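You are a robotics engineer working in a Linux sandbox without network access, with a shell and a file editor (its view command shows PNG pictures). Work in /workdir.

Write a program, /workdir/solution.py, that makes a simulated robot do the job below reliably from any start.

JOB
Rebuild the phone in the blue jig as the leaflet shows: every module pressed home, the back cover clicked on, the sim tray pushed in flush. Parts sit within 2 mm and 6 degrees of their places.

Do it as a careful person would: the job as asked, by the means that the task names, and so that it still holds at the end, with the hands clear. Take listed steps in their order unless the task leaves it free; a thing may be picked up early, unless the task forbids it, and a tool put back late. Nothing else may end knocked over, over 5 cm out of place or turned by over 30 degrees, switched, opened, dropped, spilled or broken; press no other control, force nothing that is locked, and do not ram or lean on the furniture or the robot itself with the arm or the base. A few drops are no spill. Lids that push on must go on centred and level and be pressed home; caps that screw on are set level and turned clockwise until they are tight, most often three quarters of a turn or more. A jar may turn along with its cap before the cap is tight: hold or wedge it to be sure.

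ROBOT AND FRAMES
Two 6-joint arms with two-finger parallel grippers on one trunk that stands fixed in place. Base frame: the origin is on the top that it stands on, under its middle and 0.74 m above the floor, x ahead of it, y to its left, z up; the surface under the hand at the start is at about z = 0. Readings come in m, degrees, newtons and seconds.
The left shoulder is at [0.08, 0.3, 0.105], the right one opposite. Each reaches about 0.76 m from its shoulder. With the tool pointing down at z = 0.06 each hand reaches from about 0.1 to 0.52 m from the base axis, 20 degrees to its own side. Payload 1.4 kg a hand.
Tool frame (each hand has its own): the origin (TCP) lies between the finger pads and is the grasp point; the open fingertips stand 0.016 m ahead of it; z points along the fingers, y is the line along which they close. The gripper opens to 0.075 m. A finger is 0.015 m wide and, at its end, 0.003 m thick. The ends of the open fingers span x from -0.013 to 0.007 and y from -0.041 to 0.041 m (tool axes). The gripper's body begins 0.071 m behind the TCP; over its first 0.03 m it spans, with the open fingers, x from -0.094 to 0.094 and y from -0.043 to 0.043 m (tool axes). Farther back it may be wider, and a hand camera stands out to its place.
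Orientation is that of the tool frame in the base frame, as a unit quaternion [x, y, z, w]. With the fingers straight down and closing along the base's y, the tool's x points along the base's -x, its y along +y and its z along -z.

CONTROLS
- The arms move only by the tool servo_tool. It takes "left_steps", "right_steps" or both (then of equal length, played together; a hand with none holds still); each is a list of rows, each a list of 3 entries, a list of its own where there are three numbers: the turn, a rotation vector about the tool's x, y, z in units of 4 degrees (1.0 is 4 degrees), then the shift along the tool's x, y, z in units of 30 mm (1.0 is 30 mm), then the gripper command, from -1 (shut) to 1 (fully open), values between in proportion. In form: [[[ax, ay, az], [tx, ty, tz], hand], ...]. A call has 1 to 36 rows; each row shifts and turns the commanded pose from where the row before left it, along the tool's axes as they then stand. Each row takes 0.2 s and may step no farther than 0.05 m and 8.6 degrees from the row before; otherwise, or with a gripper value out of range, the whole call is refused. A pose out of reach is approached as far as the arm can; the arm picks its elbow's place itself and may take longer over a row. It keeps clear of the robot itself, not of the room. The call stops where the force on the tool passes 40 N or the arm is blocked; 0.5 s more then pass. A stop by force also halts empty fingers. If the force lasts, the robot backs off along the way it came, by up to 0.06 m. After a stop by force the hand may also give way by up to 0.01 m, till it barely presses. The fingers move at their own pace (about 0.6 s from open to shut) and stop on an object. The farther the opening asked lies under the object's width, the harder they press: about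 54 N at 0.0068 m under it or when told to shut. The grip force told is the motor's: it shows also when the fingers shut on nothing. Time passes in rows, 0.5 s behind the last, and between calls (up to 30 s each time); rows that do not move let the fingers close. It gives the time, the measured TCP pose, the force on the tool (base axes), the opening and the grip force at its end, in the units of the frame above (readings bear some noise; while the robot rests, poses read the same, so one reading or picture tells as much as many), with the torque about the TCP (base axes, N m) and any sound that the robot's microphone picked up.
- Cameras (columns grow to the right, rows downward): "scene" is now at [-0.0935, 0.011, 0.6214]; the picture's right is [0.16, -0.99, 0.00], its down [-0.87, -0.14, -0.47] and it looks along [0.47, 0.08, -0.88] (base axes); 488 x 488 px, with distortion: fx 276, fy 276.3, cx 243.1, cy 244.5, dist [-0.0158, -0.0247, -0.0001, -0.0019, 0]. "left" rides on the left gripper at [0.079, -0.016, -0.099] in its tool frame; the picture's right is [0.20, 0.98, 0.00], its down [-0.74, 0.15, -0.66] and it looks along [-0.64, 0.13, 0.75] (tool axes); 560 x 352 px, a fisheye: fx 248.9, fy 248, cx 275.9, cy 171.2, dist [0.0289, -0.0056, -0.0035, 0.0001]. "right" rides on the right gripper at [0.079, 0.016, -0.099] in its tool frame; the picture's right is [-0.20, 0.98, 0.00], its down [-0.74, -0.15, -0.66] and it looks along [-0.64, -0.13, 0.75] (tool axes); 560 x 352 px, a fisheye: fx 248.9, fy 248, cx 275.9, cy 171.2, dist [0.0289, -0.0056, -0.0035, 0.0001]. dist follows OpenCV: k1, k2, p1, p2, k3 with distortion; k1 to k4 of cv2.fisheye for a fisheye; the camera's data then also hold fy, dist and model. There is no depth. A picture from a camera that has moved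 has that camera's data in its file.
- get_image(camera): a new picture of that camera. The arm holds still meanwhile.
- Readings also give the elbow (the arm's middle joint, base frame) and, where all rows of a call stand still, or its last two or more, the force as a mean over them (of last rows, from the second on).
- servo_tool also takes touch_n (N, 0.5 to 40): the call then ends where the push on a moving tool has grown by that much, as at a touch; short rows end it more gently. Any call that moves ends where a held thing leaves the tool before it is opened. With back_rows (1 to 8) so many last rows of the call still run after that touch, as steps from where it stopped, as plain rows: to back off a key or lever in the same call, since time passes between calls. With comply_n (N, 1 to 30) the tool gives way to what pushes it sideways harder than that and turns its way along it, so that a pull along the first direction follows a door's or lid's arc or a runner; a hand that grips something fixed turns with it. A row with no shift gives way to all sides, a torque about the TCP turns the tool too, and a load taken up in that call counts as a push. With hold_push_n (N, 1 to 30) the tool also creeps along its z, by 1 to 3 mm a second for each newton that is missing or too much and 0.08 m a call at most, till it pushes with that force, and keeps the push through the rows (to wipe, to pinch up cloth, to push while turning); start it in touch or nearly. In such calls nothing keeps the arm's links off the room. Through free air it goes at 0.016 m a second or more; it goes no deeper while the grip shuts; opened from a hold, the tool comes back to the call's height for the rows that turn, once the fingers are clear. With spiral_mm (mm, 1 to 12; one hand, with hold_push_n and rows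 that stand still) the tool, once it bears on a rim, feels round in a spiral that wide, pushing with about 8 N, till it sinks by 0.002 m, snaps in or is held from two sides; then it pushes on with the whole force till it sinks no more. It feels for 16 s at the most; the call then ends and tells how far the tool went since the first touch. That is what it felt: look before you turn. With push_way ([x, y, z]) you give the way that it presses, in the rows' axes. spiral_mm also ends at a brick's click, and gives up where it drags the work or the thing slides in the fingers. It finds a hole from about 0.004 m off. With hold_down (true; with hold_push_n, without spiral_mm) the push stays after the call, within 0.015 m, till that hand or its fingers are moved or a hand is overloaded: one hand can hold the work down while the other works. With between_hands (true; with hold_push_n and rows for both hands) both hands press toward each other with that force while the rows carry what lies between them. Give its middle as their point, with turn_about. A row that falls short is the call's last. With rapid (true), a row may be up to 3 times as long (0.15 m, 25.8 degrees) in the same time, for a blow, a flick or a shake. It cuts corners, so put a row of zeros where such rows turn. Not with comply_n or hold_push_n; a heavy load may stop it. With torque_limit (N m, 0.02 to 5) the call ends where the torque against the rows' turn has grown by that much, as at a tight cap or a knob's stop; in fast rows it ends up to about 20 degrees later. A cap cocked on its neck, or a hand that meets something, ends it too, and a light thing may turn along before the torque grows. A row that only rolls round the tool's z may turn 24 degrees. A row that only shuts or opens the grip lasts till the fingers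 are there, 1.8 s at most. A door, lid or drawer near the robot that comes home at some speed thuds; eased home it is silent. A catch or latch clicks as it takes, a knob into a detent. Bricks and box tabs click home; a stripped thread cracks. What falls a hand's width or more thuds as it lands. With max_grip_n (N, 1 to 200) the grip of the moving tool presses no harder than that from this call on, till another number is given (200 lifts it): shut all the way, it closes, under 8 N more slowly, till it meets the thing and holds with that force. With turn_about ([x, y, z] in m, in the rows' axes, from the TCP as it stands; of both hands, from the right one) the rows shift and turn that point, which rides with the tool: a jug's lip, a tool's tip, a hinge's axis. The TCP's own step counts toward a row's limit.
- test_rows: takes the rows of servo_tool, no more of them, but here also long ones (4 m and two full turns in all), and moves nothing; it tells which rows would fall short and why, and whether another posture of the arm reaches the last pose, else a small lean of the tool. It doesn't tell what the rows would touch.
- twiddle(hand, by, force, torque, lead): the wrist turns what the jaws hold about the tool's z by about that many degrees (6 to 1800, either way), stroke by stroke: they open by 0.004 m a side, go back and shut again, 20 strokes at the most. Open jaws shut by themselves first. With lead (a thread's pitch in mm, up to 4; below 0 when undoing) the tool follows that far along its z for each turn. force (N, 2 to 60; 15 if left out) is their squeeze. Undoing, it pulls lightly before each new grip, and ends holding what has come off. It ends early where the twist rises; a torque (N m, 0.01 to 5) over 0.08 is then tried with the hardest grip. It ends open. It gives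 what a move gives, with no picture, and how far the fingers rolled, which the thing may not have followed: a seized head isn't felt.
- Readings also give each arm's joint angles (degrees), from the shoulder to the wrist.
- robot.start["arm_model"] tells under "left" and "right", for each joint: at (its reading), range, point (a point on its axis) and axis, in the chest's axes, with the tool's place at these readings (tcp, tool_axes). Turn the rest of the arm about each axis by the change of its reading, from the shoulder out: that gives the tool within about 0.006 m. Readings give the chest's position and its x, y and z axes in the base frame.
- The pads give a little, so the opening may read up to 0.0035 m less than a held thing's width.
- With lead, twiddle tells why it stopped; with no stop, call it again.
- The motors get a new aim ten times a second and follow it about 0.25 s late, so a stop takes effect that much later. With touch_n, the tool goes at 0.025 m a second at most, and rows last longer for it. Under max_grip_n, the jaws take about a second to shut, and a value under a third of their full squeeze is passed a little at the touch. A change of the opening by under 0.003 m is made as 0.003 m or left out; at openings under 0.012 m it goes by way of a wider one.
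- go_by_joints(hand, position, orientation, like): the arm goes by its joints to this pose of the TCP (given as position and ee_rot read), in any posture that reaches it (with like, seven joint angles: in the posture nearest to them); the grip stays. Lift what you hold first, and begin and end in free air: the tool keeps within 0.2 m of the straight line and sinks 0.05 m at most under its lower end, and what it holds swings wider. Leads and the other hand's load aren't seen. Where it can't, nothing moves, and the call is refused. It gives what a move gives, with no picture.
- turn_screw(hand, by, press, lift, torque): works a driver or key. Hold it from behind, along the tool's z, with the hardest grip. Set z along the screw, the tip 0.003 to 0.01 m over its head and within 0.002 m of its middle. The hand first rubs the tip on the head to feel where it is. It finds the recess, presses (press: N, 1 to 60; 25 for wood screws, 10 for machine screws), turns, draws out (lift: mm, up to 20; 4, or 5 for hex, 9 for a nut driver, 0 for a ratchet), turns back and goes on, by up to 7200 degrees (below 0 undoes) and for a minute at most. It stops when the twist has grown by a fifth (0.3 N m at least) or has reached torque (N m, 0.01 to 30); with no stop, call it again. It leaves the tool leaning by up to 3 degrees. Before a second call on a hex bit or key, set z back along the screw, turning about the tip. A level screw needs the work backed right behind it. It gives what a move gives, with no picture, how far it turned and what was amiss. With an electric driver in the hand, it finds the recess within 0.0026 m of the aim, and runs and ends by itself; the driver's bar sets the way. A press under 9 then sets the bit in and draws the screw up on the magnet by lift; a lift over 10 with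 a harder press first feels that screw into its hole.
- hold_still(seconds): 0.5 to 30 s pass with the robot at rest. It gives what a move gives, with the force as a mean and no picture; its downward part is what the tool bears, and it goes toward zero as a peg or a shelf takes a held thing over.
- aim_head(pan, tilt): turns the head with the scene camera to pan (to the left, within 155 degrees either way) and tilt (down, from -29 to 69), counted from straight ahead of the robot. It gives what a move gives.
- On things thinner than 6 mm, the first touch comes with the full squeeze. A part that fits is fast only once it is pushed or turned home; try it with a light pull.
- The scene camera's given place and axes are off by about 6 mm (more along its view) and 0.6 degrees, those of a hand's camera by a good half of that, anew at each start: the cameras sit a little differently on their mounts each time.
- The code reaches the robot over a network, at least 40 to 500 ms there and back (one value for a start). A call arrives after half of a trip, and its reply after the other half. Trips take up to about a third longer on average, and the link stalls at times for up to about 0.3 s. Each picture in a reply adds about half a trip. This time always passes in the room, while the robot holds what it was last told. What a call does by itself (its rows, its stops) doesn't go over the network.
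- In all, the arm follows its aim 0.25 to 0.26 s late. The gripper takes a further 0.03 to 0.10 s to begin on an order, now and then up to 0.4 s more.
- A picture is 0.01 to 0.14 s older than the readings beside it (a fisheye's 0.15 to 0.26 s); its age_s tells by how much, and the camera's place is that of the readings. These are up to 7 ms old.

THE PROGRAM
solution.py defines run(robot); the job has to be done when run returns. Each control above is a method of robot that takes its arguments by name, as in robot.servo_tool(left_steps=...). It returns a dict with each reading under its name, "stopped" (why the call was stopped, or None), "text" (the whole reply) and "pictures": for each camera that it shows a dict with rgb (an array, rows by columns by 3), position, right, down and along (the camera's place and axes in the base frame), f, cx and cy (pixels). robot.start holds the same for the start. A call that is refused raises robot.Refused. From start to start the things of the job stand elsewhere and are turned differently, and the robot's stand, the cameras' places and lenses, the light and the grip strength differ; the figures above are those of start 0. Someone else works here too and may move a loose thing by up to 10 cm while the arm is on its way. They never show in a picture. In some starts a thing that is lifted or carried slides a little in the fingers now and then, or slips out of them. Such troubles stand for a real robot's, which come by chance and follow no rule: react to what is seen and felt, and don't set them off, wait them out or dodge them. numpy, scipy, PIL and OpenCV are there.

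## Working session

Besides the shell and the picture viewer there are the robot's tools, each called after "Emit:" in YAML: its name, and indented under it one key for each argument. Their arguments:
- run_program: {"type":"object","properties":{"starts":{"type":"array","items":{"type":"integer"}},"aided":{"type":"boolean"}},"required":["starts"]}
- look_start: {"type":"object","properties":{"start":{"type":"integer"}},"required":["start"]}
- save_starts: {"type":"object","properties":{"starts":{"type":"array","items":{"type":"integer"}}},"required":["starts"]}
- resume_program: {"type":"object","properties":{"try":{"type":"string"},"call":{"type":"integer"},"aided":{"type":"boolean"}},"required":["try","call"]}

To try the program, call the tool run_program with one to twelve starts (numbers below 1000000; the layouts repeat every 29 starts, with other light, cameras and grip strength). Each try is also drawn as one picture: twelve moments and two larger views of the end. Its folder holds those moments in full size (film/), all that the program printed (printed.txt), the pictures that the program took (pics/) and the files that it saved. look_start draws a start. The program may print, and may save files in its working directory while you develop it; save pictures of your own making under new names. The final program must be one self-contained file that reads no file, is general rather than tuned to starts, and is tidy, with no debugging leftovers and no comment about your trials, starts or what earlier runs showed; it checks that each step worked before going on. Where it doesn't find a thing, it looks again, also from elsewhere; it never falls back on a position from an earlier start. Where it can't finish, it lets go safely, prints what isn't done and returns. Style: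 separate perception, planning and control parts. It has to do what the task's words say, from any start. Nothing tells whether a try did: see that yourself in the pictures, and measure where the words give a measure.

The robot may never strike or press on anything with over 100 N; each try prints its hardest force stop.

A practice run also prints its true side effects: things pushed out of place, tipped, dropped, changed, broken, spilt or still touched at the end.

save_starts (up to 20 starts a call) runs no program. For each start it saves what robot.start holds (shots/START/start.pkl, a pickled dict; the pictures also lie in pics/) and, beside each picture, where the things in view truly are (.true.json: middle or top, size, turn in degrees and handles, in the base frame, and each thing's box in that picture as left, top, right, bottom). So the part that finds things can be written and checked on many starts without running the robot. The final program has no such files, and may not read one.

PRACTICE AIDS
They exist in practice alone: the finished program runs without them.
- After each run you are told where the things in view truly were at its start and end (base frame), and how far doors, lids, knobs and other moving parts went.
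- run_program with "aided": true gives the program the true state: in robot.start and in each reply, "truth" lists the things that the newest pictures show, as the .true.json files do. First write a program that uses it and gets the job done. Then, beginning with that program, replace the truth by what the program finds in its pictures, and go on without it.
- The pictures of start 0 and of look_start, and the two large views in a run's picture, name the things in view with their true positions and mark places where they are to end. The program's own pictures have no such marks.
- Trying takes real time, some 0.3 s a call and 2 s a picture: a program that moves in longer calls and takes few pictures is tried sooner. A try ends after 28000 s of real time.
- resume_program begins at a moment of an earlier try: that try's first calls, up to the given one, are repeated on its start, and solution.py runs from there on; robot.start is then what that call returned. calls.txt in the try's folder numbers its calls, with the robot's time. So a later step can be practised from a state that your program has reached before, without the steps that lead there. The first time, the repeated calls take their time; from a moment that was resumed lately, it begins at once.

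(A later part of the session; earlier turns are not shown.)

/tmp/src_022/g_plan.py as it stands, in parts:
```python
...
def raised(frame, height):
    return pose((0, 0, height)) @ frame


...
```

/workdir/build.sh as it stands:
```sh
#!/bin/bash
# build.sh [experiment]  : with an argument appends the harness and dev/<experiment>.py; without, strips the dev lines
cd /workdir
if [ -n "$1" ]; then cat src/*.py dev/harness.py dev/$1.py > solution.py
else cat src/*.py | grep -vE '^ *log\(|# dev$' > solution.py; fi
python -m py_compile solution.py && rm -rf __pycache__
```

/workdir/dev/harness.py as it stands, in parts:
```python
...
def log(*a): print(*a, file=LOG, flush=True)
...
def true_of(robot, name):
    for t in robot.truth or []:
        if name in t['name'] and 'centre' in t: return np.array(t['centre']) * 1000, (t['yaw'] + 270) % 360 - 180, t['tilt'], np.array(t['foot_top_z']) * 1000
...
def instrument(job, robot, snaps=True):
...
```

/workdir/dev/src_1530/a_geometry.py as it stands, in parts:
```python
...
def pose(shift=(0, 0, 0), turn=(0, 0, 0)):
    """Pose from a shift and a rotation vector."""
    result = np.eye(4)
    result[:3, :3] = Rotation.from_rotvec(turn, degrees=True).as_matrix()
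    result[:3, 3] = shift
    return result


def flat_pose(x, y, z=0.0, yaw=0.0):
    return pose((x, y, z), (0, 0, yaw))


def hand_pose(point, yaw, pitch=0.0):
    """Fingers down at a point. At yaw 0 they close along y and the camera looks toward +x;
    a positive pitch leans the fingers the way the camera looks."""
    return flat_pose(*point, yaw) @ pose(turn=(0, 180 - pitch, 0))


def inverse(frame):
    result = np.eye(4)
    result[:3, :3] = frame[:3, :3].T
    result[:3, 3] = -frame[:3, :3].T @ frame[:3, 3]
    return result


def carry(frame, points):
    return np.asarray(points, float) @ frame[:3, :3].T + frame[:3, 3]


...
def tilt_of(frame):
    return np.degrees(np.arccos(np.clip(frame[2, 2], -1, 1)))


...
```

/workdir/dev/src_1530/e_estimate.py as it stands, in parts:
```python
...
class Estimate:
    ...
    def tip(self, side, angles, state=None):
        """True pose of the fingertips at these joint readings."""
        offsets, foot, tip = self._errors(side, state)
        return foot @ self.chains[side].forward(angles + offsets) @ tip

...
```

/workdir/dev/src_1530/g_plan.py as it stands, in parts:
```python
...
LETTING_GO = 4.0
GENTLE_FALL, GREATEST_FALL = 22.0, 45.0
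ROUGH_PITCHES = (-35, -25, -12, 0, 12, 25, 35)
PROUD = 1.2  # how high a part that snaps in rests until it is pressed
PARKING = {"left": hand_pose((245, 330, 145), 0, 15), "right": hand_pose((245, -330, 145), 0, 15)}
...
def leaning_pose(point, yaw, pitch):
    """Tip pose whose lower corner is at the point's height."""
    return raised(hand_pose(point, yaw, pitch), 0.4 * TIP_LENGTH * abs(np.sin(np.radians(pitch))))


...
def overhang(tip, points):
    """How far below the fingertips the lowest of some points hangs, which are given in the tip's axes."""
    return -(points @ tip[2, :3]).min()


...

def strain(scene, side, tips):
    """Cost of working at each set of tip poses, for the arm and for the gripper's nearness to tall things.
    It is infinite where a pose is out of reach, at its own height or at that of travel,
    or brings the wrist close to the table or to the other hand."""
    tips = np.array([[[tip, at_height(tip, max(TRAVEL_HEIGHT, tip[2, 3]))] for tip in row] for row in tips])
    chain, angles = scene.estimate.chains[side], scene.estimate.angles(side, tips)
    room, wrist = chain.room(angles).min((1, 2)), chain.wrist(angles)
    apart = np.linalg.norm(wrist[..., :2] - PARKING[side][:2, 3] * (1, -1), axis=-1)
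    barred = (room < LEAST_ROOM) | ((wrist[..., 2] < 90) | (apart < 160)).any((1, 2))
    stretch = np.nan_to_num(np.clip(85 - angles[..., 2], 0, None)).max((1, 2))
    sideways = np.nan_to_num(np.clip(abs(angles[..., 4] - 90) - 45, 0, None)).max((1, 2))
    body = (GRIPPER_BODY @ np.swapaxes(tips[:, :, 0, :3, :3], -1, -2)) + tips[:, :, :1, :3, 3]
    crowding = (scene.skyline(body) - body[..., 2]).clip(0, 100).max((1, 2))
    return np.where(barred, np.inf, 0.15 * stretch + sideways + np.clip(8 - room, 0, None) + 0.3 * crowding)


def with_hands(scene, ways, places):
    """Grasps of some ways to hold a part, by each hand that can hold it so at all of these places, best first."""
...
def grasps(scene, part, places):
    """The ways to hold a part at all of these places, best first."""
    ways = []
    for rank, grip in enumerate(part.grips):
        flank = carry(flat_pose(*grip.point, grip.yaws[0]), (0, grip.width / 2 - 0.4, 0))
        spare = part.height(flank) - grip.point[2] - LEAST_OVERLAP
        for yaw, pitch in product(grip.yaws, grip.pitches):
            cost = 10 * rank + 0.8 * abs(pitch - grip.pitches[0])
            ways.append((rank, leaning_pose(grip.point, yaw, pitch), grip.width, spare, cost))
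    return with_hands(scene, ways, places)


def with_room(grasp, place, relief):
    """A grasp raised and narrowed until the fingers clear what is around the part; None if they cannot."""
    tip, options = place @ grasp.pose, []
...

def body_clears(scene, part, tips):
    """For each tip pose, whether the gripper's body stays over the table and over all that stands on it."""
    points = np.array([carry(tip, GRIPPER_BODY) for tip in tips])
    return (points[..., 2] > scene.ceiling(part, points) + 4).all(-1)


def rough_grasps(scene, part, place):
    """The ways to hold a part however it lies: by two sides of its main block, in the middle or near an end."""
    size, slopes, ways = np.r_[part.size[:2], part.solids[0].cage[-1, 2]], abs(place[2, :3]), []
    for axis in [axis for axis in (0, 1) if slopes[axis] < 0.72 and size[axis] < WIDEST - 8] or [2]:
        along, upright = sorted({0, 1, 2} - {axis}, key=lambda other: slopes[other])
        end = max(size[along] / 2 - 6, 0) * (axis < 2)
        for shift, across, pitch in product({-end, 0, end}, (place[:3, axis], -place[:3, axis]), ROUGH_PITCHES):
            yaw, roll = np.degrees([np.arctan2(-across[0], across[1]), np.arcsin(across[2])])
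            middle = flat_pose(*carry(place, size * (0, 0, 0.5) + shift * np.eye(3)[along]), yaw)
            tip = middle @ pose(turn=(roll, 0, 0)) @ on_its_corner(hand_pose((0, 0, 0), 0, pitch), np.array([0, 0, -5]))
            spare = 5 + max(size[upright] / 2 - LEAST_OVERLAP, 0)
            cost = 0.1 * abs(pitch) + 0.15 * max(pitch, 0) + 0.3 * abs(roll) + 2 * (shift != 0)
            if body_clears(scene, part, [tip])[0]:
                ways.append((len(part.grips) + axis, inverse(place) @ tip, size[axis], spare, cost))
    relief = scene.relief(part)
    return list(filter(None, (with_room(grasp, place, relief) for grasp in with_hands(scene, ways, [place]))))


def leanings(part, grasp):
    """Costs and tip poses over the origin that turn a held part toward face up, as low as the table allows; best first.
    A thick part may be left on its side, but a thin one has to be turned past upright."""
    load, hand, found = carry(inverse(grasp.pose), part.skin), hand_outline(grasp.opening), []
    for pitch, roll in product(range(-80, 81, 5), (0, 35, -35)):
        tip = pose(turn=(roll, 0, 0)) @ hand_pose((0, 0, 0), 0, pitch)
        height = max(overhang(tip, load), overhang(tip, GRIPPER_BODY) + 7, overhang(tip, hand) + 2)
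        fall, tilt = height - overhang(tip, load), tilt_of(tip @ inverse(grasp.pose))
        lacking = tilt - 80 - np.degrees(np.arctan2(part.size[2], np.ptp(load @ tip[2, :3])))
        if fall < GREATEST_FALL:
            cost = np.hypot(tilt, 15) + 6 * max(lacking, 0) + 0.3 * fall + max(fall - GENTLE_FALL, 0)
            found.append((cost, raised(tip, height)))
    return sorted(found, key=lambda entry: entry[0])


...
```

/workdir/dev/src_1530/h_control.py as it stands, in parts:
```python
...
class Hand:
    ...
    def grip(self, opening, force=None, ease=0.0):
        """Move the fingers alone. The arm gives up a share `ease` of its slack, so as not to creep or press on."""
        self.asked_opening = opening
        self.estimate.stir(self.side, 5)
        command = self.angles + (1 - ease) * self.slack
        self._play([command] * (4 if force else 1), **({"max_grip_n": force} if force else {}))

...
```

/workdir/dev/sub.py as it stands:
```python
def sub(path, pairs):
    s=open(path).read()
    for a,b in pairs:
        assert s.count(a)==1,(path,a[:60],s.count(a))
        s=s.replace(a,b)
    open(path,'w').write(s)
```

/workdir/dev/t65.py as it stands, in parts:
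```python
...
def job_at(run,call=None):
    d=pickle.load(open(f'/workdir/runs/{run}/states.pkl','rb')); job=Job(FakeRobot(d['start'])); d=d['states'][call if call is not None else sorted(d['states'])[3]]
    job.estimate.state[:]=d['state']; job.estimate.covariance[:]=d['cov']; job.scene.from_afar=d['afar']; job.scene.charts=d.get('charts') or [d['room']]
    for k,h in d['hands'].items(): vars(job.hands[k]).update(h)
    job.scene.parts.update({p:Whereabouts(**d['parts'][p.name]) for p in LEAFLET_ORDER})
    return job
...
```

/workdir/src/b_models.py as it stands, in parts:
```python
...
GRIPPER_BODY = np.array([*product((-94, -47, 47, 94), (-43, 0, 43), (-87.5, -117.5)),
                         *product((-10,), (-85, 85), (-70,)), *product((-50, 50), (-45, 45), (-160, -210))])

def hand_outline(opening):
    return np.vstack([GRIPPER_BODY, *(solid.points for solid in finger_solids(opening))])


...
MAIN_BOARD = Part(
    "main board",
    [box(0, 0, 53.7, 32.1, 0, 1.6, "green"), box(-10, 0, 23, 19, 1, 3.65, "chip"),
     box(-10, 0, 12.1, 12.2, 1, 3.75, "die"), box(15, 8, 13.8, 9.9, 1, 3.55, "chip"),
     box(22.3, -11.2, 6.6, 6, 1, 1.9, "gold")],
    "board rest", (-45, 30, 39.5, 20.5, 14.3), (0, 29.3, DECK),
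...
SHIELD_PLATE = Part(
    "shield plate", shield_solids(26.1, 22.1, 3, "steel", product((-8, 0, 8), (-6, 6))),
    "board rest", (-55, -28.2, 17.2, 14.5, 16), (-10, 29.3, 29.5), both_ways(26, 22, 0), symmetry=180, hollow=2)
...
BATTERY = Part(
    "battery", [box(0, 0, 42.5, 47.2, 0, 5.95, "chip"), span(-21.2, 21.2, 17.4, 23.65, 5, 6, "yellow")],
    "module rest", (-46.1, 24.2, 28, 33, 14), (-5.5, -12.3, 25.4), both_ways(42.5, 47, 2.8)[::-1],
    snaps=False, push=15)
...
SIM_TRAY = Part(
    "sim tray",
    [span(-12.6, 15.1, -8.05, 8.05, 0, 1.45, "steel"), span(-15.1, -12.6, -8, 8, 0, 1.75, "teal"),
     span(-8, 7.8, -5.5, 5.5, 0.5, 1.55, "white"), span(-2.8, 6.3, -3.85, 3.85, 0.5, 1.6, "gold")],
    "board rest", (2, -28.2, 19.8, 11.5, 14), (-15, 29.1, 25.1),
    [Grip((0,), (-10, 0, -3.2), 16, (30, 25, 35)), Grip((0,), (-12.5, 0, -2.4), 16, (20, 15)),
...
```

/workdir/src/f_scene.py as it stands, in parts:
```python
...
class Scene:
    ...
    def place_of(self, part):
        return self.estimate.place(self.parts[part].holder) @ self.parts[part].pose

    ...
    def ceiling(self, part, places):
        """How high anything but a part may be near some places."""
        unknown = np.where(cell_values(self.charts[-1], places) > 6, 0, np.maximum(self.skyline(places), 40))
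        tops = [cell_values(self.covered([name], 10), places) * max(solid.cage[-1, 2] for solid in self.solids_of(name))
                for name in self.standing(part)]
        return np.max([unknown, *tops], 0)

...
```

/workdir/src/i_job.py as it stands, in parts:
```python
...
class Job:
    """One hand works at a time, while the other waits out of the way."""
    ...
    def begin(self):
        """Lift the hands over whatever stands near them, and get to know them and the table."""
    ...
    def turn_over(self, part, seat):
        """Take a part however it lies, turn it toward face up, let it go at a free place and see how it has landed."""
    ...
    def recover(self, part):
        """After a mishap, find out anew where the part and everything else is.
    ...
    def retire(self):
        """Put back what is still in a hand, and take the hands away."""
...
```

```bash
cd /workdir; ls runs | grep 046 | head -3; ./build.sh exp12; cd dev; cat core.py | head -20; OMP_NUM_THREADS=1 python t65.py 046_start232
```

```text
046_start232
046_start233
046_start234
import sys,os,glob,time
sys.path.insert(0,'/workdir/dev')
from view import *
import numpy as np
np.set_printoptions(suppress=True,linewidth=200,precision=2)
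for f in sorted(glob.glob('/workdir/src/*.py')): exec(compile(open(f).read(),f,'exec'))
def campose(pic):
    T=np.eye(4); R=np.c_[pic['right'],pic['down'],pic['along']]
    T[:3,:3]=Rotation.from_matrix(R).as_matrix(); T[:3,3]=np.array(pic['position'])*1000
    return T
def ortho(lens,img,T,xr,yr,z,k=8):
    # T: cam<-body ; picture with +X up and +Y left
    X,Y=np.meshgrid(np.arange(xr[1],xr[0],-1/k),np.arange(yr[1],yr[0],-1/k),indexing='ij')
    uv=lens.project(carry(T,np.stack([X,Y,np.full_like(X,z)],-1))).astype(np.float32)
    return cv2.remap(img,uv[...,0],uv[...,1],cv2.INTER_CUBIC)
def grid(im,xr,yr,k,step=10,alpha=0.35):
    im=np.ascontiguousarray(np.clip(im,0,255).astype(np.uint8)); o=im.copy()
    for x in range(int(np.ceil(xr[0]/step))*step,int(xr[1])+1,step):
        r=int(round((xr[1]-x)*k)); cv2.line(o,(0,r),(im.shape[1],r),(255,255,0),1); cv2.putText(im,str(x),(2,r-2),0,0.45,(255,0,0),1)
    for y in range(int(np.ceil(yr[0]/step))*step,int(yr[1])+1,step):
port board 180 [320. -35.] right pitch 25 z 3.7 spare 5.0 | tip [360. -70.  65.] pitch -70 roll -0 tilt 85 fall 23 2.0s
port board  90 [160. -21.] right pitch -12 z 7.1 spare 9.3 | tip [ 380. -170.   12.] pitch 45 roll -0 tilt 33 fall 11 0.7s
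main board 180 [153.  25.] left pitch 35 z 3.4 spare 5.0 | tip [ 280. -250.   71.] pitch -48 roll -35 tilt 82 fall 27 3.4s
radio shie 180 [355. 170.] left pitch -25 z 2.5 spare 5.0 | tip [ 360. -150.   45.] pitch 60 roll -0 tilt 95 fall 39 2.6s
radio shie  90 [244. 170.] left pitch -35 z 2.6 spare 10.1 | tip [360. -30.   4.] pitch -30 roll -0 tilt 25 fall 2 1.0s
shield pla 180 [287. -38.] left pitch -35 z 3.4 spare 5.1 | tip [ 420. -230.   45.] pitch 60 roll -0 tilt 85 fall 29 3.4s
earpiece   180 [175. 221.] left pitch -25 z 3.7 spare 6.6 | tip [ 360. -170.   23.] pitch 50 roll -0 tilt 105 fall 22 1.7s
earpiece    90 [285. 120.] right pitch 35 z 8.8 spare 8.6 | tip [360. -70.  12.] pitch -45 roll -0 tilt 10 fall 11 0.7s
small camera 180.0 [441.86 118.09] NONE
small came  90 [182. 171.] left pitch 0 z 5.7 spare 9.3 | tip [ 360. -150.   12.] pitch 45 roll -0 tilt 20 fall 12 0.6s
large came 180 [156.  41.] right pitch 25 z 3.7 spare 6.2 | tip [360. -70.  23.] pitch -50 roll -0 tilt 105 fall 21 2.4s
large came  90 [158. 137.] left pitch -35 z 4.6 spare 9.8 | tip [320. 370.  12.] pitch 45 roll -0 tilt 10 fall 12 0.6s
loudspeake 180 [285. -40.] left pitch -25 z 3.9 spare 6.8 | tip [ 360. -210.   23.] pitch 50 roll -0 tilt 105 fall 21 1.8s
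loudspeake  90 [152. 189.] left pitch 25 z 8.2 spare 9.6 | tip [ 360. -210.   12.] pitch 45 roll -0 tilt 20 fall 12 0.8s
vibration  180 [199. -50.] left pitch -25 z 5.0 spare 6.5 | tip [ 360. -150.   23.] pitch 50 roll -0 tilt 105 fall 21 1.1s
vibration motor 89.99999999999999 [424.05  97.56] NONE
battery    180 [152.  96.] left pitch 25 z 3.7 spare 6.6 | tip [ 200. -270.   80.] pitch -50 roll 35 tilt 86 fall 40 3.1s
link strip 180 [333. -27.] left pitch 35 z 4.6 spare 5.0 | tip [ 260. -270.   71.] pitch -48 roll -35 tilt 82 fall 16 2.0s
link strip  90 [317. -46.] right pitch 0 z 1.2 spare 7.8 | tip [ 360. -230.   19.] pitch -28 roll 35 tilt 55 fall 0 0.6s
back cover 180 [311.  89.] left pitch -25 z 3.7 spare 7.4 | tip [ 400. -230.  118.] pitch 80 roll -0 tilt 75 fall 0 1.3s
sim tray   180 [156. 186.] left pitch -35 z 3.4 spare 5.0 | tip [ 360. -150.   45.] pitch 60 roll -0 tilt 85 fall 39 2.8s
```

```bash
cd /workdir; cp -r src dev/src_1640; PYTHONPATH=dev python - <<'E'
from sub import sub
sub('src/b_models.py', [("""                         *product((-10,), (-85, 85), (-70,)), *product((-50, 50), (-45, 45), (-160, -210))])""",
"""                         *product((-94, -57), (-43, 0, 43), (-68,)), *product((-10,), (-85, 85), (-70,)),
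                         *product((-50, 50), (-45, 45), (-160, -210))])""")])
sub('src/g_plan.py', [('''    """Costs and tip poses over the origin that turn a held part toward face up, as low as the table allows; best first.
    A thick part may be left on its side, but a thin one has to be turned past upright."""
    load, hand, found = carry(inverse(grasp.pose), part.skin), hand_outline(grasp.opening), []
''','''    """Costs and tip poses at the origin that turn a held part toward face up, as low as the table allows; best first.
    A thick part may be left on its side, but a thin one has to be turned past upright. Where the gripper's body
    is in the way of that, it is let go steeply on edge from a little higher up, so that it tumbles over."""
    load, hand, found = carry(inverse(grasp.pose), part.skin), hand_outline(grasp.opening), []
    thin, tumbling_fall = len(part.lies) == 2, max(88 - 0.7 * part.size.max(), GREATEST_FALL)
'''),
('''        if fall < GREATEST_FALL:
            cost = np.hypot(tilt, 15) + 6 * max(lacking, 0) + 0.3 * fall + max(fall - GENTLE_FALL, 0)
            found.append((cost, raised(tip, height)))
''','''        if fall < (GENTLE_FALL if thin else GREATEST_FALL):
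            cost = np.hypot(tilt, 15) + 6 * max(lacking, 0) + 0.3 * fall + max(fall - GENTLE_FALL, 0)
            found.append((cost, raised(tip, height)))
        if thin and roll == 0 and fall < tumbling_fall:
            start = np.r_[-RUNWAY / 2 * np.sign(tip[0, 2]), 0, height + tumbling_fall - fall]
            found.append((110 + 4 * abs(tilt - TUMBLING_TILT), pose(start) @ tip))
'''),
("GENTLE_FALL, GREATEST_FALL = 22.0, 45.0\n", "GENTLE_FALL, GREATEST_FALL = 22.0, 45.0\nTUMBLING_TILT, RUNWAY = 118.0, 60.0\n")])
E
cd dev; OMP_NUM_THREADS=1 python t65.py 046_start232; cat > t90.py <<'E'
from t65 import *
for run in sorted(glob.glob('/workdir/runs/04[56]*')+glob.glob('/workdir/runs/039*')):
    run=os.path.basename(run)
    try: d=pickle.load(open(f'/workdir/runs/{run}/states.pkl','rb'))['states']
    except Exception as e: continue
    calls=[c for c in sorted(d) if d[c]['parts']['back cover']['holder']=='jig' and d[c]['parts']['sim tray']['holder']=='board rest']
    if not calls: continue
    job=job_at(run,calls[-1]); S=job.scene; part=SIM_TRAY
    here,seat=S.place_of(part),job.seat(part)@pose((-part.size[0]-12,0,0))
    G=grasps(S,part,[here,seat])
    if not G: print(run,'none'); continue
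    g=G[0]; pts=carry(here@g.pose,GRIPPER_BODY); pts2=carry(seat@g.pose,GRIPPER_BODY)
    print(run,int(run.split('start')[1])%29,g.side,g.kind,'pitch %.0f'%-np.degrees(np.arcsin(g.pose[2,0])),'gap %.0f %.0f'%((pts[:,2]-S.ceiling(part,pts)).min(),(pts2[:,2]-S.ceiling(part,pts2)).min()))
E
OMP_NUM_THREADS=1 python t90.py
```

```text
port board 180 [320. -35.] right pitch 25 z 3.7 spare 5.0 | tip [ 340. -250.   72.] pitch -70 roll -0 tilt 85 fall 29 1.7s
port board  90 [160. -21.] right pitch -12 z 7.1 spare 9.3 | tip [ 380. -170.   12.] pitch 45 roll -0 tilt 33 fall 11 0.5s
main board 180 [153.  25.] left pitch -12 z 2.4 spare 5.0 | tip [ 354. -155.   60.] pitch 50 roll -0 tilt 118 fall 50 2.7s
radio shie 180 [355. 170.] right pitch 25 z 2.5 spare 5.0 | tip [ 280. -250.   45.] pitch -55 roll -0 tilt 100 fall 39 2.5s
radio shie  90 [244. 170.] left pitch -35 z 2.6 spare 10.1 | tip [320. -30.   4.] pitch -30 roll -0 tilt 25 fall 2 0.7s
shield pla 180 [287. -38.] right pitch -12 z 1.2 spare 5.1 | tip [330. -50.  75.] pitch 50 roll -0 tilt 118 fall 70 2.4s
earpiece   180 [175. 221.] left pitch -12 z 2.8 spare 6.6 | tip [ 360. -170.   45.] pitch 60 roll -0 tilt 108 fall 44 1.5s
earpiece    90 [285. 120.] left pitch 35 z 8.8 spare 8.6 | tip [ 340. -230.   15.] pitch -40 roll -0 tilt 15 fall 14 0.5s
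small camera 180.0 [441.86 118.09] NONE
small came  90 [182. 171.] left pitch 0 z 5.7 spare 9.3 | tip [ 360. -150.   12.] pitch 45 roll -0 tilt 33 fall 12 0.5s
large came 180 [156.  41.] right pitch 25 z 3.7 spare 6.2 | tip [360. -70.  25.] pitch -45 roll -0 tilt 110 fall 24 2.4s
large came  90 [158. 137.] left pitch -35 z 4.6 spare 9.8 | tip [320. 370.  12.] pitch 45 roll -0 tilt 10 fall 12 0.6s
loudspeake 180 [285. -40.] right pitch 25 z 3.7 spare 6.8 | tip [ 200. -250.   35.] pitch -50 roll -0 tilt 105 fall 33 1.7s
loudspeake  90 [152. 189.] left pitch -25 z 8.2 spare 9.6 | tip [ 340. -230.   15.] pitch -40 roll -0 tilt 25 fall 15 0.7s
vibration  180 [199. -50.] right pitch 25 z 4.9 spare 6.5 | tip [ 360. -110.   35.] pitch -50 roll -0 tilt 105 fall 33 0.9s
vibration motor 89.99999999999999 [424.05  97.56] NONE
battery    180 [152.  96.] left pitch -12 z 2.4 spare 6.6 | tip [ 354. -155.   70.] pitch 50 roll -0 tilt 118 fall 55 2.5s
link strip 180 [333. -27.] right pitch 25 z 3.7 spare 5.0 | tip [ 360. -230.   80.] pitch -75 roll -0 tilt 80 fall 16 1.6s
link strip  90 [317. -46.] right pitch 0 z 1.2 spare 7.8 | tip [ 360. -230.   14.] pitch -20 roll 35 tilt 55 fall 0 0.6s
back cover 180 [311.  89.] right pitch 25 z 3.7 spare 7.4 | tip [ 460. -250.  118.] pitch -80 roll -0 tilt 75 fall 0 1.3s
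sim tray   180 [156. 186.] left pitch -12 z 1.2 spare 5.0 | tip [360. -20.  70.] pitch 50 roll -0 tilt 118 fall 67 2.2s
039_start124 8 left 0 pitch 30 gap 42 52
039_start125 9 left 0 pitch 30 gap 28 53
039_start126 10 left 0 pitch 30 gap 42 53
039_start127 11 left 0 pitch 30 gap 42 53
039_start128 12 left 0 pitch 30 gap 42 53
039_start129 13 left 0 pitch 30 gap 2 52
039_start130 14 left 0 pitch 30 gap 42 53
039_start131 15 left 0 pitch 30 gap 42 53
039_start132 16 left 0 pitch 30 gap 2 53
039_start133 17 left 0 pitch 30 gap 28 53
039_start134 18 left 0 pitch 30 gap 42 53
039_start135 19 left 0 pitch 30 gap 2 13
045_start203 0 left 0 pitch 30 gap 42 53
045_start204 1 left 0 pitch 30 gap 42 53
045_start205 2 left 0 pitch 30 gap 42 52
045_start206 3 left 0 pitch 30 gap 42 52
045_start207 4 left 0 pitch 30 gap 42 39
045_start208 5 left 0 pitch 30 gap 42 52
045_start209 6 left 0 pitch 30 gap 42 39
045_start210 7 left 0 pitch 30 gap 42 52
045_start213 10 left 0 pitch 30 gap 42 53
045_start216 13 left 0 pitch 30 gap 28 52
045_start219 16 left 0 pitch 30 gap 2 52
045_start222 19 left 0 pitch 30 gap 2 13
046_start232 0 left 0 pitch 30 gap 42 53
046_start233 1 left 0 pitch 30 gap 42 53
046_start234 2 left 0 pitch 30 gap 42 52
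046_start235 3 left 0 pitch 30 gap 42 53
046_start236 4 left 0 pitch 30 gap 42 39
046_start237 5 left 0 pitch 30 gap 42 52
046_start238 6 left 0 pitch 30 gap 42 39
046_start239 7 left 0 pitch 30 gap 42 52
046_start240 8 left 0 pitch 30 gap 42 53
046_start241 9 left 0 pitch 30 gap 42 53
046_start242 10 left 0 pitch 30 gap 42 53
046_start243 11 left 0 pitch 30 gap 42 53
```

```bash
cd /workdir; grep -n "TURN\|TROUBLE" runs/048_start265/log.txt | cut -c1-200; cat > dev/t91.py <<'E'
import sys,pickle,numpy as np
from scipy.spatial.transform import Rotation
np.set_printoptions(suppress=True,precision=1,linewidth=200)
rec=pickle.load(open('/workdir/runs/%s/rec.pkl'%sys.argv[1],'rb'))['rec']
for n in range(int(sys.argv[2]),min(int(sys.argv[3]),len(rec))):
    name,k,r=rec[n]
    if name!='servo_tool': continue
    h='left' if 'left_steps' in k else 'right'
    R=Rotation.from_quat(r[h+'_ee_rot']).as_matrix(); p=np.array(r[h+'_position'])*1000+16.5*R[:,2]
    F=np.array(r[h+'_force']); M=np.array(r[h+'_torque'])
    print(n,h,p,'x',R[:,0].round(2).tolist(),'F',F,'M',M.round(2).tolist(),'op %.0f'%(r[h+'_opening']*1000))
t=[t for _,_,r in rec if r.get('truth') for t in r['truth'] if 'jig' in t['name']]
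print(t[-1])
E
python dev/t91.py 048_start265 55 100
```

```text
17:TURN left 4 [  0.     0.    -4.28   0.   180.     0.  ] 5 tip [180.    90.    45.42] [ 0.   -0.87 -0.5 ] tilt 60.00000000000001
45:TURN left 3 [  -0.      4.35    2.54 -113.44 -113.44  -25.15] 5 tip [180.    90.    28.95] [ 0.   -0.57 -0.82] tilt 59.99999999999997
79:TURN left 4 [  -4.35    0.     -0.79   38.96    0.   -175.73] 5 tip [180.   90.   70.4] [ 0.   -0.71 -0.71] tilt 110.00000000000001
147:TROUBLE the fingers missed the sim tray
175:TURN left 4 [  -4.35   -0.     -0.77   38.96    0.   -175.73] 5 tip [200.   130.    54.39] [ 0.   -0.42 -0.91] tilt 130.0
238:TROUBLE the fingers missed the sim tray
268:TURN left 4 [  -4.35   -0.     -0.68   38.96    0.   -175.73] 5 tip [200.   130.    69.34] [ 0.   -0.42 -0.91] tilt 130.0
329:TROUBLE the fingers missed the sim tray
55 left [173.5  54.3   6.1] x [-0.91, 0.08, 0.4] F [-0.2 -0.3  4.6] M [-0.04, -0.29, 0.0] op 26
56 left [173.4  54.3   6. ] x [-0.91, 0.08, 0.4] F [ 0.2 -0.7  5. ] M [-0.09, -0.31, 0.04] op 26
58 left [172.9  53.7   6.2] x [-0.91, 0.08, 0.41] F [ 1.  -0.6  6.4] M [-0.12, -0.35, 0.01] op 26
59 left [172.1  53.5   6.3] x [-0.91, 0.08, 0.41] F [ 1.2 -0.8  6.3] M [-0.13, -0.38, -0.01] op 26
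60 left [171.8  53.5   6.2] x [-0.91, 0.08, 0.41] F [0.5 1.1 6.8] M [-0.2, -0.4, 0.07] op 26
61 left [171.8  53.5   6.2] x [-0.91, 0.08, 0.41] F [ 1.5 -0.1  6.9] M [-0.16, -0.41, 0.02] op 26
62 left [172.   53.7   6.1] x [-0.91, 0.08, 0.41] F [0.6 0.1 6.9] M [-0.16, -0.43, 0.05] op 26
63 left [172.1  53.8   6. ] x [-0.91, 0.08, 0.41] F [0.3 0.  7.5] M [-0.22, -0.47, 0.06] op 26
64 left [172.   53.7   5.9] x [-0.91, 0.08, 0.4] F [ 1.1 -0.9  7.2] M [-0.24, -0.46, 0.03] op 26
65 left [172.   53.7   5.8] x [-0.91, 0.08, 0.4] F [ 1.1 -0.4  8.8] M [-0.19, -0.5, 0.0] op 26
67 left [172.4  53.9   5.6] x [-0.91, 0.08, 0.4] F [ 0.8 -1.1  8.3] M [-0.12, -0.44, 0.03] op 26
68 left [172.5  54.    5.6] x [-0.91, 0.08, 0.4] F [ 0.2 -0.3  9.3] M [-0.18, -0.51, 0.04] op 26
69 left [172.5  54.    5.6] x [-0.91, 0.08, 0.4] F [-0.8 -0.6  9.1] M [-0.2, -0.52, 0.01] op 26
70 left [173.2  54.5   5. ] x [-0.91, 0.08, 0.4] F [ 0.  -0.6  9. ] M [-0.15, -0.5, -0.01] op 26
71 left [173.1  54.5   5. ] x [-0.91, 0.08, 0.4] F [ 0.9 -0.4  9.4] M [-0.24, -0.56, -0.05] op 26
72 left [173.1  54.5   5.1] x [-0.91, 0.08, 0.4] F [0.3 0.1 9.1] M [-0.23, -0.52, 0.02] op 26
73 left [173.3  54.7   5. ] x [-0.91, 0.08, 0.4] F [-0.4 -0.7  9.8] M [-0.18, -0.62, -0.01] op 26
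74 left [173.3  54.6   4.9] x [-0.91, 0.08, 0.4] F [ 1.5 -1.4  9.6] M [-0.26, -0.68, 0.01] op 26
76 left [173.2  54.6   5. ] x [-0.91, 0.08, 0.4] F [ 0.  -1.  10.6] M [-0.25, -0.64, -0.01] op 26
77 left [173.4  54.8   4.9] x [-0.91, 0.08, 0.41] F [ 0.7 -1.6 11.1] M [-0.25, -0.66, -0.04] op 26
78 left [172.3  54.1   5. ] x [-0.91, 0.09, 0.4] F [ 1.2 -0.3 11. ] M [-0.29, -0.68, -0.01] op 26
79 left [172.2  54.3   5.2] x [-0.91, 0.09, 0.4] F [-0.1  0.3  9.8] M [-0.31, -0.6, 0.04] op 26
80 left [172.2  54.3   5.1] x [-0.91, 0.09, 0.4] F [ 0.6 -0.3 12. ] M [-0.31, -0.6, 0.01] op 26
81 left [171.9  54.4   5.5] x [-0.91, 0.08, 0.41] F [ 1.8  1.  11.6] M [-0.37, -0.63, -0.01] op 26
82 left [172.7  54.2   5. ] x [-0.91, 0.08, 0.4] F [ 2.  -0.9 10.5] M [-0.28, -0.6, 0.0] op 26
83 left [172.5  54.7   5.7] x [-0.91, 0.08, 0.41] F [-0.5  0.7 11.4] M [-0.31, -0.74, -0.04] op 26
85 left [173.4  54.5   4.6] x [-0.91, 0.08, 0.41] F [ 0.5 -2.4 15.6] M [-0.34, -1.02, -0.02] op 26
86 left [172.9  46.7   4.8] x [-0.91, 0.09, 0.4] F [ 1.4 -4.1 10.2] M [-0.14, -0.77, -0.2] op 0
87 left [172.8  46.7   4.6] x [-0.91, 0.09, 0.4] F [ 1.  -2.3 11.3] M [-0.19, -0.68, -0.15] op 0
88 left [172.8  46.8   4.6] x [-0.91, 0.09, 0.4] F [ 0.  -2.5 10.4] M [-0.21, -0.68, -0.13] op 0
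89 left [172.1  57.6   5.6] x [-0.91, 0.07, 0.41] F [ 0.   0.2 12. ] M [-0.32, -0.95, 0.04] op 25
90 left [171.   63.2  31.6] x [-0.91, 0.06, 0.4] F [ 0.5  1.  -0.8] M [-0.04, 0.06, 0.01] op 25
91 left [244.3 332.7 146.9] x [-0.96, 0.06, -0.28] F [ 0.2 -0.4 -0.8] M [-0.05, 0.02, -0.03] op 25
94 left [155.9  48.9  81.2] x [0.98, -0.05, 0.19] F [-0.2  1.9 -1.3] M [0.01, 0.01, 0.0] op 75
97 left [159.   46.7  52.3] x [0.98, -0.05, 0.18] F [ 0.  -0.2 -0.1] M [0.1, 0.02, -0.07] op 75Traceback (most recent call last):
  File "/workdir/dev/t91.py", line 13, in <module>
    print(t[-1])
          ~^^^^
IndexError: list index out of range
```

```bash
cd /workdir; python - <<'E'
import pickle,numpy as np
rec=pickle.load(open('runs/048_start265/rec.pkl','rb'))['rec']
seen={}
for n,(name,k,r) in enumerate(rec[:90]):
    for t in r.get('truth') or []:
        seen[t['name']]=t
for k,t in seen.items():
    if any(w in k for w in ('frame','sim','phone','rest','cover')): print(k,{a:t[a] for a in t if a in('centre','size','turn','yaw','tilt','top')})
E
sed -n 60,100p runs/048_start265/log.txt | cut -c1-170 | grep -v "^.*MISS" | head -30
```

```text
phone battery {'centre': [0.207, -0.225, 0.017], 'size': [0.047, 0.043, 0.006], 'yaw': -82.0, 'tilt': 0}
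loaded sim tray {'centre': [0.181, 0.058, 0.001], 'size': [0.016, 0.03, 0.002], 'yaw': 89.0, 'tilt': 180}
back cover {'centre': [0.392, -0.051, 0.004], 'size': [0.132, 0.06, 0.008], 'yaw': 77.0, 'tilt': 0}
board rest {'centre': [0.349, 0.177, 0.008], 'size': [0.12, 0.17, 0.016], 'yaw': -76.0, 'tilt': 0}
module rest {'centre': [0.255, -0.243, 0.007], 'size': [0.12, 0.17, 0.014], 'yaw': -82.0, 'tilt': 0}
open phone frame {'centre': [0.268, -0.03, 0.026], 'size': [0.132, 0.06, 0.008], 'yaw': -90.0, 'tilt': 0}
chip rest {'centre': [0.258, 0.39, 0.01], 'size': [0.14, 0.14, 0.02], 'yaw': -90.0, 'tilt': 0}
L7 sim m0.92 s0.6 jump [-0.  -0.3 -0.2] tip [0.9 4.1 3.8] TRUE [172.  78.   1.] -70 tilt 0
   #34 servo left rows 2  t=58.5 F=[-0.9, -1.9, -0.3] op=41.4 gf=0.0 
   #35 picture 8 left
L8 sim m0.92 s0.7 jump [-0.2 -0.1 -0.2] tip [-0.1  4.4  4.1] TRUE [172.  78.   1.] -70 tilt 0
   #36 servo left rows 3  t=60.2 F=[0.3, -1.8, 3.0] op=41.4 gf=0.0 
   #37 servo left rows 4 {'max_grip_n': 15.0} t=61.7 F=[-0.5, -0.1, -0.2] op=29.2 gf=14.5 
held off [ 0.9  -0.   -0.   -0.    0.15 -0.  ]
   #38 servo left rows 4  t=63.2 F=[0.0, -0.7, -0.9] op=29.2 gf=13.8 
== @38 set_down sim tray  wall 79
   #39 servo left rows 5  t=64.9 F=[0.2, 0.1, -0.9] op=29.2 gf=13.9 
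   #40 servo left rows 17  t=69.0 F=[-0.2, 0.5, -0.4] op=29.2 gf=13.9 
   #41 servo left rows 6  t=70.9 F=[-0.5, 0.3, -0.2] op=29.2 gf=14.1 
NOTE sim tray sim tray [180.  87.  32.] 0 tilt 60 TRUE (array([181.,  91.,  28.]), -1.0, 60, array([20., 35.]))
   #42 servo left rows 1  t=71.8 F=[-0.8, 0.3, -0.6] op=41.2 gf=0.1 
   #43 servo left rows 4  t=73.3 F=[-1.9, 0.1, -2.4] op=41.2 gf=0.0 
   #44 hold_ right rows 0 {'seconds': 0.5} t=74.5 F=[1.2, 1.0, -0.2] op=75.0 gf=0.0 
NOTE sim tray sim tray [181.  58.   1.] 0 tilt 180 TRUE (array([181.,  58.,   1.]), 179.0, 180, array([0., 2.]))
== @44 turn_over sim tray  wall 88
   #45 test every row is in reach
TURN left 4 [  -4.35    0.     -0.79   38.96    0.   -175.73] 5 tip [180.   90.   70.4] [ 0.   -0.71 -0.71] tilt 110.00000000000001
== @45 pick sim tray left yaw 180 pitch 25 cost 2.5 wall 93
   #46 servo left rows 18  t=81.2 F=[-0.4, -0.1, 0.7] op=26.2 gf=0.0 
   #47 picture 9 left
L9 sim m0.93 s1.0 jump [ 2.8  1.3 -0.2] tip [-0.3  1.2 51.6] TRUE [181.  58.   1.] 179 tilt 180
   #48 servo left rows 3  t=83.2 F=[0.6, -0.4, 2.0] op=26.2 gf=0.1 
   #49 picture 10 left
L10 sim m0.90 s1.0 jump [-0.2 -0.6 -0. ] tip [-3.4 -0.6  7.2] TRUE [181.  58.   1.] 179 tilt 180
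   #50 servo left rows 2  t=84.6 F=[1.4, -0.7, 2.8] op=26.2 gf=0.1 
   #51 servo left rows 2  t=85.7 F=[-0.2, 0.5, 2.2] op=26.2 gf=0.1 
   #52 servo left rows 2  t=86.8 F=[0.4, 0.6, 2.5] op=26.2 gf=0.1 
```

```bash
cd /workdir; cat > dev/t92.py <<'E'
from core import *
import pickle
np.set_printoptions(suppress=True,precision=0,linewidth=200)
for d in sorted(glob.glob('/workdir/runs/%s*'%sys.argv[1])):
    rec=pickle.load(open(d+'/rec.pkl','rb'))['rec']; last=-99; seen={}
    for n,(name,k,r) in enumerate(rec):
        for t in r.get('truth') or []: seen[t['name']]=t
        if name!='servo_tool': continue
        h='left' if 'left_steps' in k else 'right'
        R=Rotation.from_quat(r[h+'_ee_rot']).as_matrix(); p=np.array(r[h+'_position'])*1000
        F=np.array(r[h+'_force']); M=np.array(r[h+'_torque'])
        if F[2]>9 and np.linalg.norm(M[:2])>0.35 and n-last>25:
            last=n; arm=np.array([-M[1],M[0]])/F[2]*1000; f=seen['open phone frame']
            P=flat_pose(*np.array(f['centre'][:2])*1000,0,f['yaw']+90); c=p[:2]+arm
            tip=p+16.5*R[:,2]
            print(d[-8:],n,h,'tip',tip,'xup %.2f'%R[2,0],'F',F,'arm',arm,'in phone',carry(inverse(P),np.r_[c,0])[:2],'in tip(z=30)',R.T@(np.r_[c,30]-tip),'op %.0f'%(r[h+'_opening']*1000))
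E
cd dev; python t92.py 048; python t92.py 047; python t92.py 044;  python t92.py 043
```

```text
start262 184 right tip [212.   5.  11.] xup 0.48 F [-1. -2.  9.] arm [93. 30.] in phone [-6. 13.] in tip(z=30) [-63.  61. -58.] op 67
start264 185 left tip [183.  26.   7.] xup 0.42 F [-1.  1.  9.] arm [93. 40.] in phone [-36.  49.] in tip(z=30) [-87. -15. -66.] op 32
start264 211 left tip [191.  13.   6.] xup 0.43 F [-0. -2. 16.] arm [98. 54.] in phone [-24.  52.] in tip(z=30) [-97.  -4. -72.] op 0
start265 68 left tip [173.  54.   6.] xup 0.40 F [ 0. -0.  9.] arm [ 55. -19.] in phone [-34.  65.] in tip(z=30) [-48. -16. -47.] op 26
start265 126 left tip [172.  54.   5.] xup 0.40 F [-0.  0.  9.] arm [ 57. -21.] in phone [-32.  63.] in tip(z=30) [-50. -17. -49.] op 25
start265 187 left tip [174.  56.   5.] xup 0.40 F [-3. -1. 11.] arm [ 75. -18.] in phone [-12.  68.] in tip(z=30) [-66. -13. -56.] op 27
start266 77 left tip [190.  18.  10.] xup 0.46 F [-1.  3.  9.] arm [108. -15.] in phone [-13. -65.] in tip(z=30) [-82. -50. -68.] op 43
start267 181 right tip [514. -68.  15.] xup -0.55 F [-7. -0. 11.] arm [ 19. -30.] in phone [ 256. -120.] in tip(z=30) [-14. -32.  -9.] op 54
start268 54 left tip [180. 139.   5.] xup 0.42 F [0. 1. 9.] arm [109.  38.] in phone [-23.  60.] in tip(z=30) [-99. -18. -73.] op 32
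start268 80 left tip [181. 140.   3.] xup 0.43 F [-5.  0. 23.] arm [114.  34.] in phone [-17.  57.] in tip(z=30) [-100.  -24.  -78.] op 32
start268 185 left tip [212. 211.   7.] xup 0.43 F [-1.  2.  9.] arm [117. -27.] in phone [19. 64.] in tip(z=30) [-102.  -28.  -75.] op 36
start268 212 left tip [213. 210.   4.] xup 0.44 F [-4.  7. 25.] arm [116. -31.] in phone [18. 59.] in tip(z=30) [-99. -33. -77.] op 36
start246 43 right tip [ 315. -141.   26.] xup 0.06 F [ 1. -0. 29.] arm [13.  1.] in phone [ 11. -59.] in tip(z=30) [-13.   1.  -5.] op 0
start249 48 right tip [272.  48.  31.] xup 0.10 F [ 2. -2. 25.] arm [17.  7.] in phone [ 23. -64.] in tip(z=30) [-19.   7.  -1.] op 0
start249 88 right tip [273.  50.  32.] xup 0.08 F [ 1. -0. 22.] arm [17.  4.] in phone [ 23. -66.] in tip(z=30) [-19.   4.   1.] op 0
start177 286 left tip [181.  34.   7.] xup 0.42 F [-0. -1. 11.] arm [100.  47.] in phone [-30.  62.] in tip(z=30) [-90.  37. -69.] op 36
start179 135 left tip [266. 158. 113.] xup 0.99 F [ 2.  0. 12.] arm [-5. 38.] in phone [-71. 118.] in tip(z=30) [-84. -29.  11.] op 25
start179 170 left tip [264. 179. 113.] xup 0.98 F [ 2.  1. 12.] arm [-9. 50.] in phone [-77. 151.] in tip(z=30) [-87. -39.  14.] op 25
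start182 305 left tip [157. 141.  13.] xup 0.54 F [-1. -1.  9.] arm [110.  34.] in phone [-42. 156.] in tip(z=30) [-91.  28. -81.] op 32
start182 332 left tip [157. 142.  11.] xup 0.55 F [-1.  0. 20.] arm [112.  37.] in phone [-41. 160.] in tip(z=30) [-92.  29. -84.] op 21
```

```bash
cd /workdir; PYTHONPATH=dev python - <<'E'
from sub import sub
sub('src/b_models.py', [("""                         *product((-94, -57), (-43, 0, 43), (-68,)), *product((-10,), (-85, 85), (-70,)),
                         *product((-50, 50), (-45, 45), (-160, -210))])""",
"""                         *product((-94, -57), (-43, 0, 43), (-68,)), *product((-44,), (-25, 25), (-47,)),
                         *product((-10,), (-85, 85), (-70,)), *product((-50, 50), (-45, 45), (-160, -210))])""")])
E
cd dev; OMP_NUM_THREADS=1 python t65.py 046_start232 | cut -c1-140; OMP_NUM_THREADS=1 python t90.py | grep 045; cat exp15.py; cat exp12.py
```

```text
port board 180 [320. -35.] right pitch 25 z 3.7 spare 5.0 | tip [ 340. -250.   72.] pitch -70 roll -0 tilt 85 fall 29 1.7s
port board  90 [160. -21.] right pitch -12 z 7.1 spare 9.3 | tip [ 380. -170.   12.] pitch 45 roll -0 tilt 33 fall 11 0.5s
main board 180 [153.  25.] left pitch -12 z 2.4 spare 5.0 | tip [ 354. -155.   60.] pitch 50 roll -0 tilt 118 fall 50 2.7s
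radio shie 180 [355. 170.] right pitch 25 z 2.5 spare 5.0 | tip [ 280. -250.   45.] pitch -55 roll -0 tilt 100 fall 39 2.6s
radio shie  90 [244. 170.] left pitch -35 z 2.6 spare 10.1 | tip [320. -30.   4.] pitch -30 roll -0 tilt 25 fall 2 0.7s
shield pla 180 [287. -38.] right pitch -12 z 1.2 spare 5.1 | tip [330. -50.  75.] pitch 50 roll -0 tilt 118 fall 70 2.6s
earpiece   180 [175. 221.] left pitch -12 z 2.8 spare 6.6 | tip [ 360. -170.   45.] pitch 60 roll -0 tilt 108 fall 44 1.7s
earpiece    90 [285. 120.] left pitch 35 z 8.8 spare 8.6 | tip [ 340. -230.   15.] pitch -40 roll -0 tilt 15 fall 14 0.6s
small camera 180.0 [441.86 118.09] NONE
small came  90 [182. 171.] left pitch 0 z 5.7 spare 9.3 | tip [ 360. -150.   12.] pitch 45 roll -0 tilt 33 fall 12 0.6s
large came 180 [156.  41.] right pitch 25 z 3.7 spare 6.2 | tip [360. -70.  25.] pitch -45 roll -0 tilt 110 fall 24 2.6s
large came  90 [158. 137.] left pitch -35 z 4.6 spare 9.8 | tip [320. 370.  12.] pitch 45 roll -0 tilt 10 fall 12 0.6s
loudspeake 180 [285. -40.] right pitch 25 z 3.7 spare 6.8 | tip [ 200. -250.   35.] pitch -50 roll -0 tilt 105 fall 33 1.7s
loudspeake  90 [152. 189.] left pitch -25 z 8.2 spare 9.6 | tip [ 340. -230.   15.] pitch -40 roll -0 tilt 25 fall 15 0.7s
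vibration  180 [199. -50.] right pitch 25 z 4.9 spare 6.5 | tip [ 360. -110.   35.] pitch -50 roll -0 tilt 105 fall 33 0.9s
vibration motor 89.99999999999999 [424.05  97.56] NONE
battery    180 [152.  96.] left pitch -12 z 2.4 spare 6.6 | tip [ 354. -155.   70.] pitch 50 roll -0 tilt 118 fall 55 2.5s
link strip 180 [333. -27.] right pitch 25 z 3.7 spare 5.0 | tip [ 360. -230.   80.] pitch -75 roll -0 tilt 80 fall 16 1.6s
link strip  90 [317. -46.] right pitch 0 z 1.2 spare 7.8 | tip [ 360. -230.   14.] pitch -20 roll 35 tilt 55 fall 0 0.6s
back cover 180 [311.  89.] right pitch 25 z 3.7 spare 7.4 | tip [ 460. -250.  118.] pitch -80 roll -0 tilt 75 fall 0 1.3s
sim tray   180 [156. 186.] left pitch -12 z 1.2 spare 5.0 | tip [360. -20.  70.] pitch 50 roll -0 tilt 118 fall 67 2.3s
045_start203 0 left 0 pitch 30 gap 42 51
045_start204 1 left 0 pitch 30 gap 42 51
045_start205 2 left 0 pitch 30 gap 42 50
045_start206 3 left 0 pitch 30 gap 42 50
045_start207 4 left 0 pitch 30 gap 42 39
045_start208 5 left 0 pitch 30 gap 42 52
045_start209 6 left 0 pitch 30 gap 42 39
045_start210 7 left 0 pitch 30 gap 42 51
045_start213 10 left 0 pitch 30 gap 42 53
045_start216 13 left 0 pitch 30 gap 28 52
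045_start219 16 left 0 pitch 30 gap 2 52
045_start222 19 left 0 pitch 30 gap 2 13
def main(robot):
    # the whole job, with about half of the parts dropped once on their way
    job = Job(robot); instrument(job, robot); restored = restore(job, robot)
    rng = np.random.default_rng(int(abs(robot.start['left_position'][2]) * 1e5) + 1)
    to_drop = set() if RESUME else {p for p in LEAFLET_ORDER if rng.random() < DROP_RATE or p.name in ALWAYS}
    first = LEAFLET_ORDER.index(next(p for p in LEAFLET_ORDER if p.name.startswith(RESUME[2].replace('_', ' ')))) if len(RESUME) > 2 else 0
    last = LEAFLET_ORDER.index(next(p for p in LEAFLET_ORDER if p.name.startswith(RESUME[3].replace('_', ' ')))) if len(RESUME) > 3 else 12
    travel = job.travel
    def faulty(hand, goal, opening=None):
        part = next((p for p in to_drop if job.scene.parts[p].holder == hand.side), None)
        if part is None: return travel(hand, goal, opening)
        to_drop.remove(part)
        hand.move(at_height(hand.tip, TRAVEL_HEIGHT), pace=10)
        if rng.random() < TUMBLE:
            spot = hand.tip; spot[:2, 3] += rng.random() * (goal[:2, 3] - spot[:2, 3]); spot = raised(spot, 30 + 70 * (part is BACK_COVER))
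            for tip in [spot @ pose(turn=(0, a, 0)) for a in rng.permutation([-80, 80])]:
                if strain(job.scene, hand.side, [[tip]])[0] < np.inf and hand.can_reach(spot, tip):
                    hand.move(at_height(hand.tip, spot[2, 3]), spot, tip); hand.grip(job.grasp.width + 8); hand.move(spot)
                    log('DROP', part.name, 'tumbled', hand.tip[:3, 3]); raise Trouble('injected drop')
        cmds = hand._lead(hand._path([at_height(goal, TRAVEL_HEIGHT - 5)], 30))[:33]; k = int(rng.integers(1, len(cmds) + 1))
        rows = hand._rows((cmds + cmds[-1:] * 2)[:k + 2])
        for row in rows[hand.side + '_steps'][k:]: row[2] = min(1, 2 * (job.grasp.width + 8) / 75 - 1)
        reply = robot.servo_tool(**rows); hand._read(reply, hand.angles[0]); hand.slack = np.zeros(6); hand.asked_opening = hand.opening
        log('DROP', part.name, k, len(cmds), hand.tip[:3, 3])
        raise Trouble('injected drop')
    job.travel = faulty
    restored or job.begin()
    for i, part in list(enumerate(LEAFLET_ORDER))[first:last + 1]:
        try:
            if len(RESUME) > 4 and i == first: job.recover(part)
            if part is BACK_COVER and (i > first or not RESUME): job.inspect(LEAFLET_ORDER[:i])
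            job.fit_in(part)
            job.mend(LEAFLET_ORDER[:i + 1])
        except (Trouble, robot.Refused) as t:
            log('STOPPED', t); job.retire()
        log('RESULT', part.name, true_of(robot, part.name), true_of(robot, 'phone frame'))
    job.retire()
DROP_RATE = 0.4; ALWAYS = (); TUMBLE = 0.7
ATTEMPTS = 4
def main(robot):
    job = Job(robot); instrument(job, robot); restored = restore(job, robot)
    first = LEAFLET_ORDER.index(next(p for p in LEAFLET_ORDER if p.name.startswith(RESUME[2].replace('_', ' ')))) if len(RESUME) > 2 else 0
    last = LEAFLET_ORDER.index(next(p for p in LEAFLET_ORDER if p.name.startswith(RESUME[3].replace('_', ' ')))) if len(RESUME) > 3 else 12
    try:
        restored or job.begin()
        for i, part in list(enumerate(LEAFLET_ORDER))[first:last + 1]:
            if part is BACK_COVER and (i > first or not RESUME): job.inspect(LEAFLET_ORDER[:i])
            job.fit_in(part)
            job.mend(LEAFLET_ORDER[:i + 1])
            log('RESULT', part.name, true_of(robot, part.name), true_of(robot, 'phone frame'))
    except (Trouble, robot.Refused) as t:
        log('STOPPED', t); print('STOPPED', t)
    job.retire()
```

```bash
cd /workdir; PYTHONPATH=dev python - <<'E'
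from sub import sub
s=open('src/g_plan.py').read()
a=s.index('def body_clears'); b=s.index('def rough_grasps')
block=s[a:b]; s=s[:a]+s[b:]
s=s.replace('def strain(scene', block+'def strain(scene',1)
open('src/g_plan.py','w').write(s)
sub('src/g_plan.py', [('''            ways.append((rank, leaning_pose(grip.point, yaw, pitch), grip.width, spare, cost))
    return with_hands(scene, ways, places)
''','''            ways.append((rank, leaning_pose(grip.point, yaw, pitch), grip.width, spare, cost))
    if scene.parts[part].astray:
        clear = body_clears(scene, part, [places[0] @ way[1] for way in ways])
        ways = [(*way[:4], way[4] + 25 * (not free)) for way, free in zip(ways, clear)]
    return with_hands(scene, ways, places)
''')])
E
cat > dev/exp26.py <<'E'
def main(robot):
    # thin parts are flipped face down by a tumble and then brought back by the program's own means
    global leanings
    job = Job(robot); instrument(job, robot, snaps=False); job.begin(); S = job.scene
    number = int(os.getcwd().split('start')[-1]); own = leanings; t0 = time.time()
    parts = [[SHIELD_PLATE, SIM_TRAY], [SIM_TRAY, MAIN_BOARD], [MAIN_BOARD, BATTERY], [BATTERY, SHIELD_PLATE]][number % 4]
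    def spoil(part, grasp):
        load, found = carry(inverse(grasp.pose), part.skin), []
        for pitch in range(-70, 71, 5):
            tip = hand_pose((0, 0, 0), 0, pitch)
            height = max(overhang(tip, load) + max(88 - 0.7 * part.size.max(), 45), overhang(tip, GRIPPER_BODY) + 7)
            found.append((3 * abs(tilt_of(tip @ inverse(grasp.pose)) - 62), pose((-30 * np.sign(tip[0, 2]), 0, height)) @ tip))
        return sorted(found, key=lambda entry: entry[0])[:1]
    for part in parts * 2:
        name = 'phone battery' if part is BATTERY else part.name
        try:
            leanings = spoil
            for k in range(3):
                if tilt_of(S.place_of(part)) > 90: break
                job.tried[part].clear(); job.turn_over(part, job.seat(part))
            leanings = own; job.tried[part].clear()
            for k in range(4):
                if tilt_of(S.place_of(part)) < 25: break
                job.turn_over(part, job.seat(part))
                log('OUTCOME', part.name, k, round(tilt_of(S.place_of(part))), true_of(robot, name))
        except job.mishaps as t:
            log('TROUBLE', t)
            try: job.recover(part)
            except job.mishaps as t: log('TROUBLE2', t)
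        if time.time() - t0 > 600: break
    job.retire()
E
./build.sh exp26
```

```text
(no output)
```

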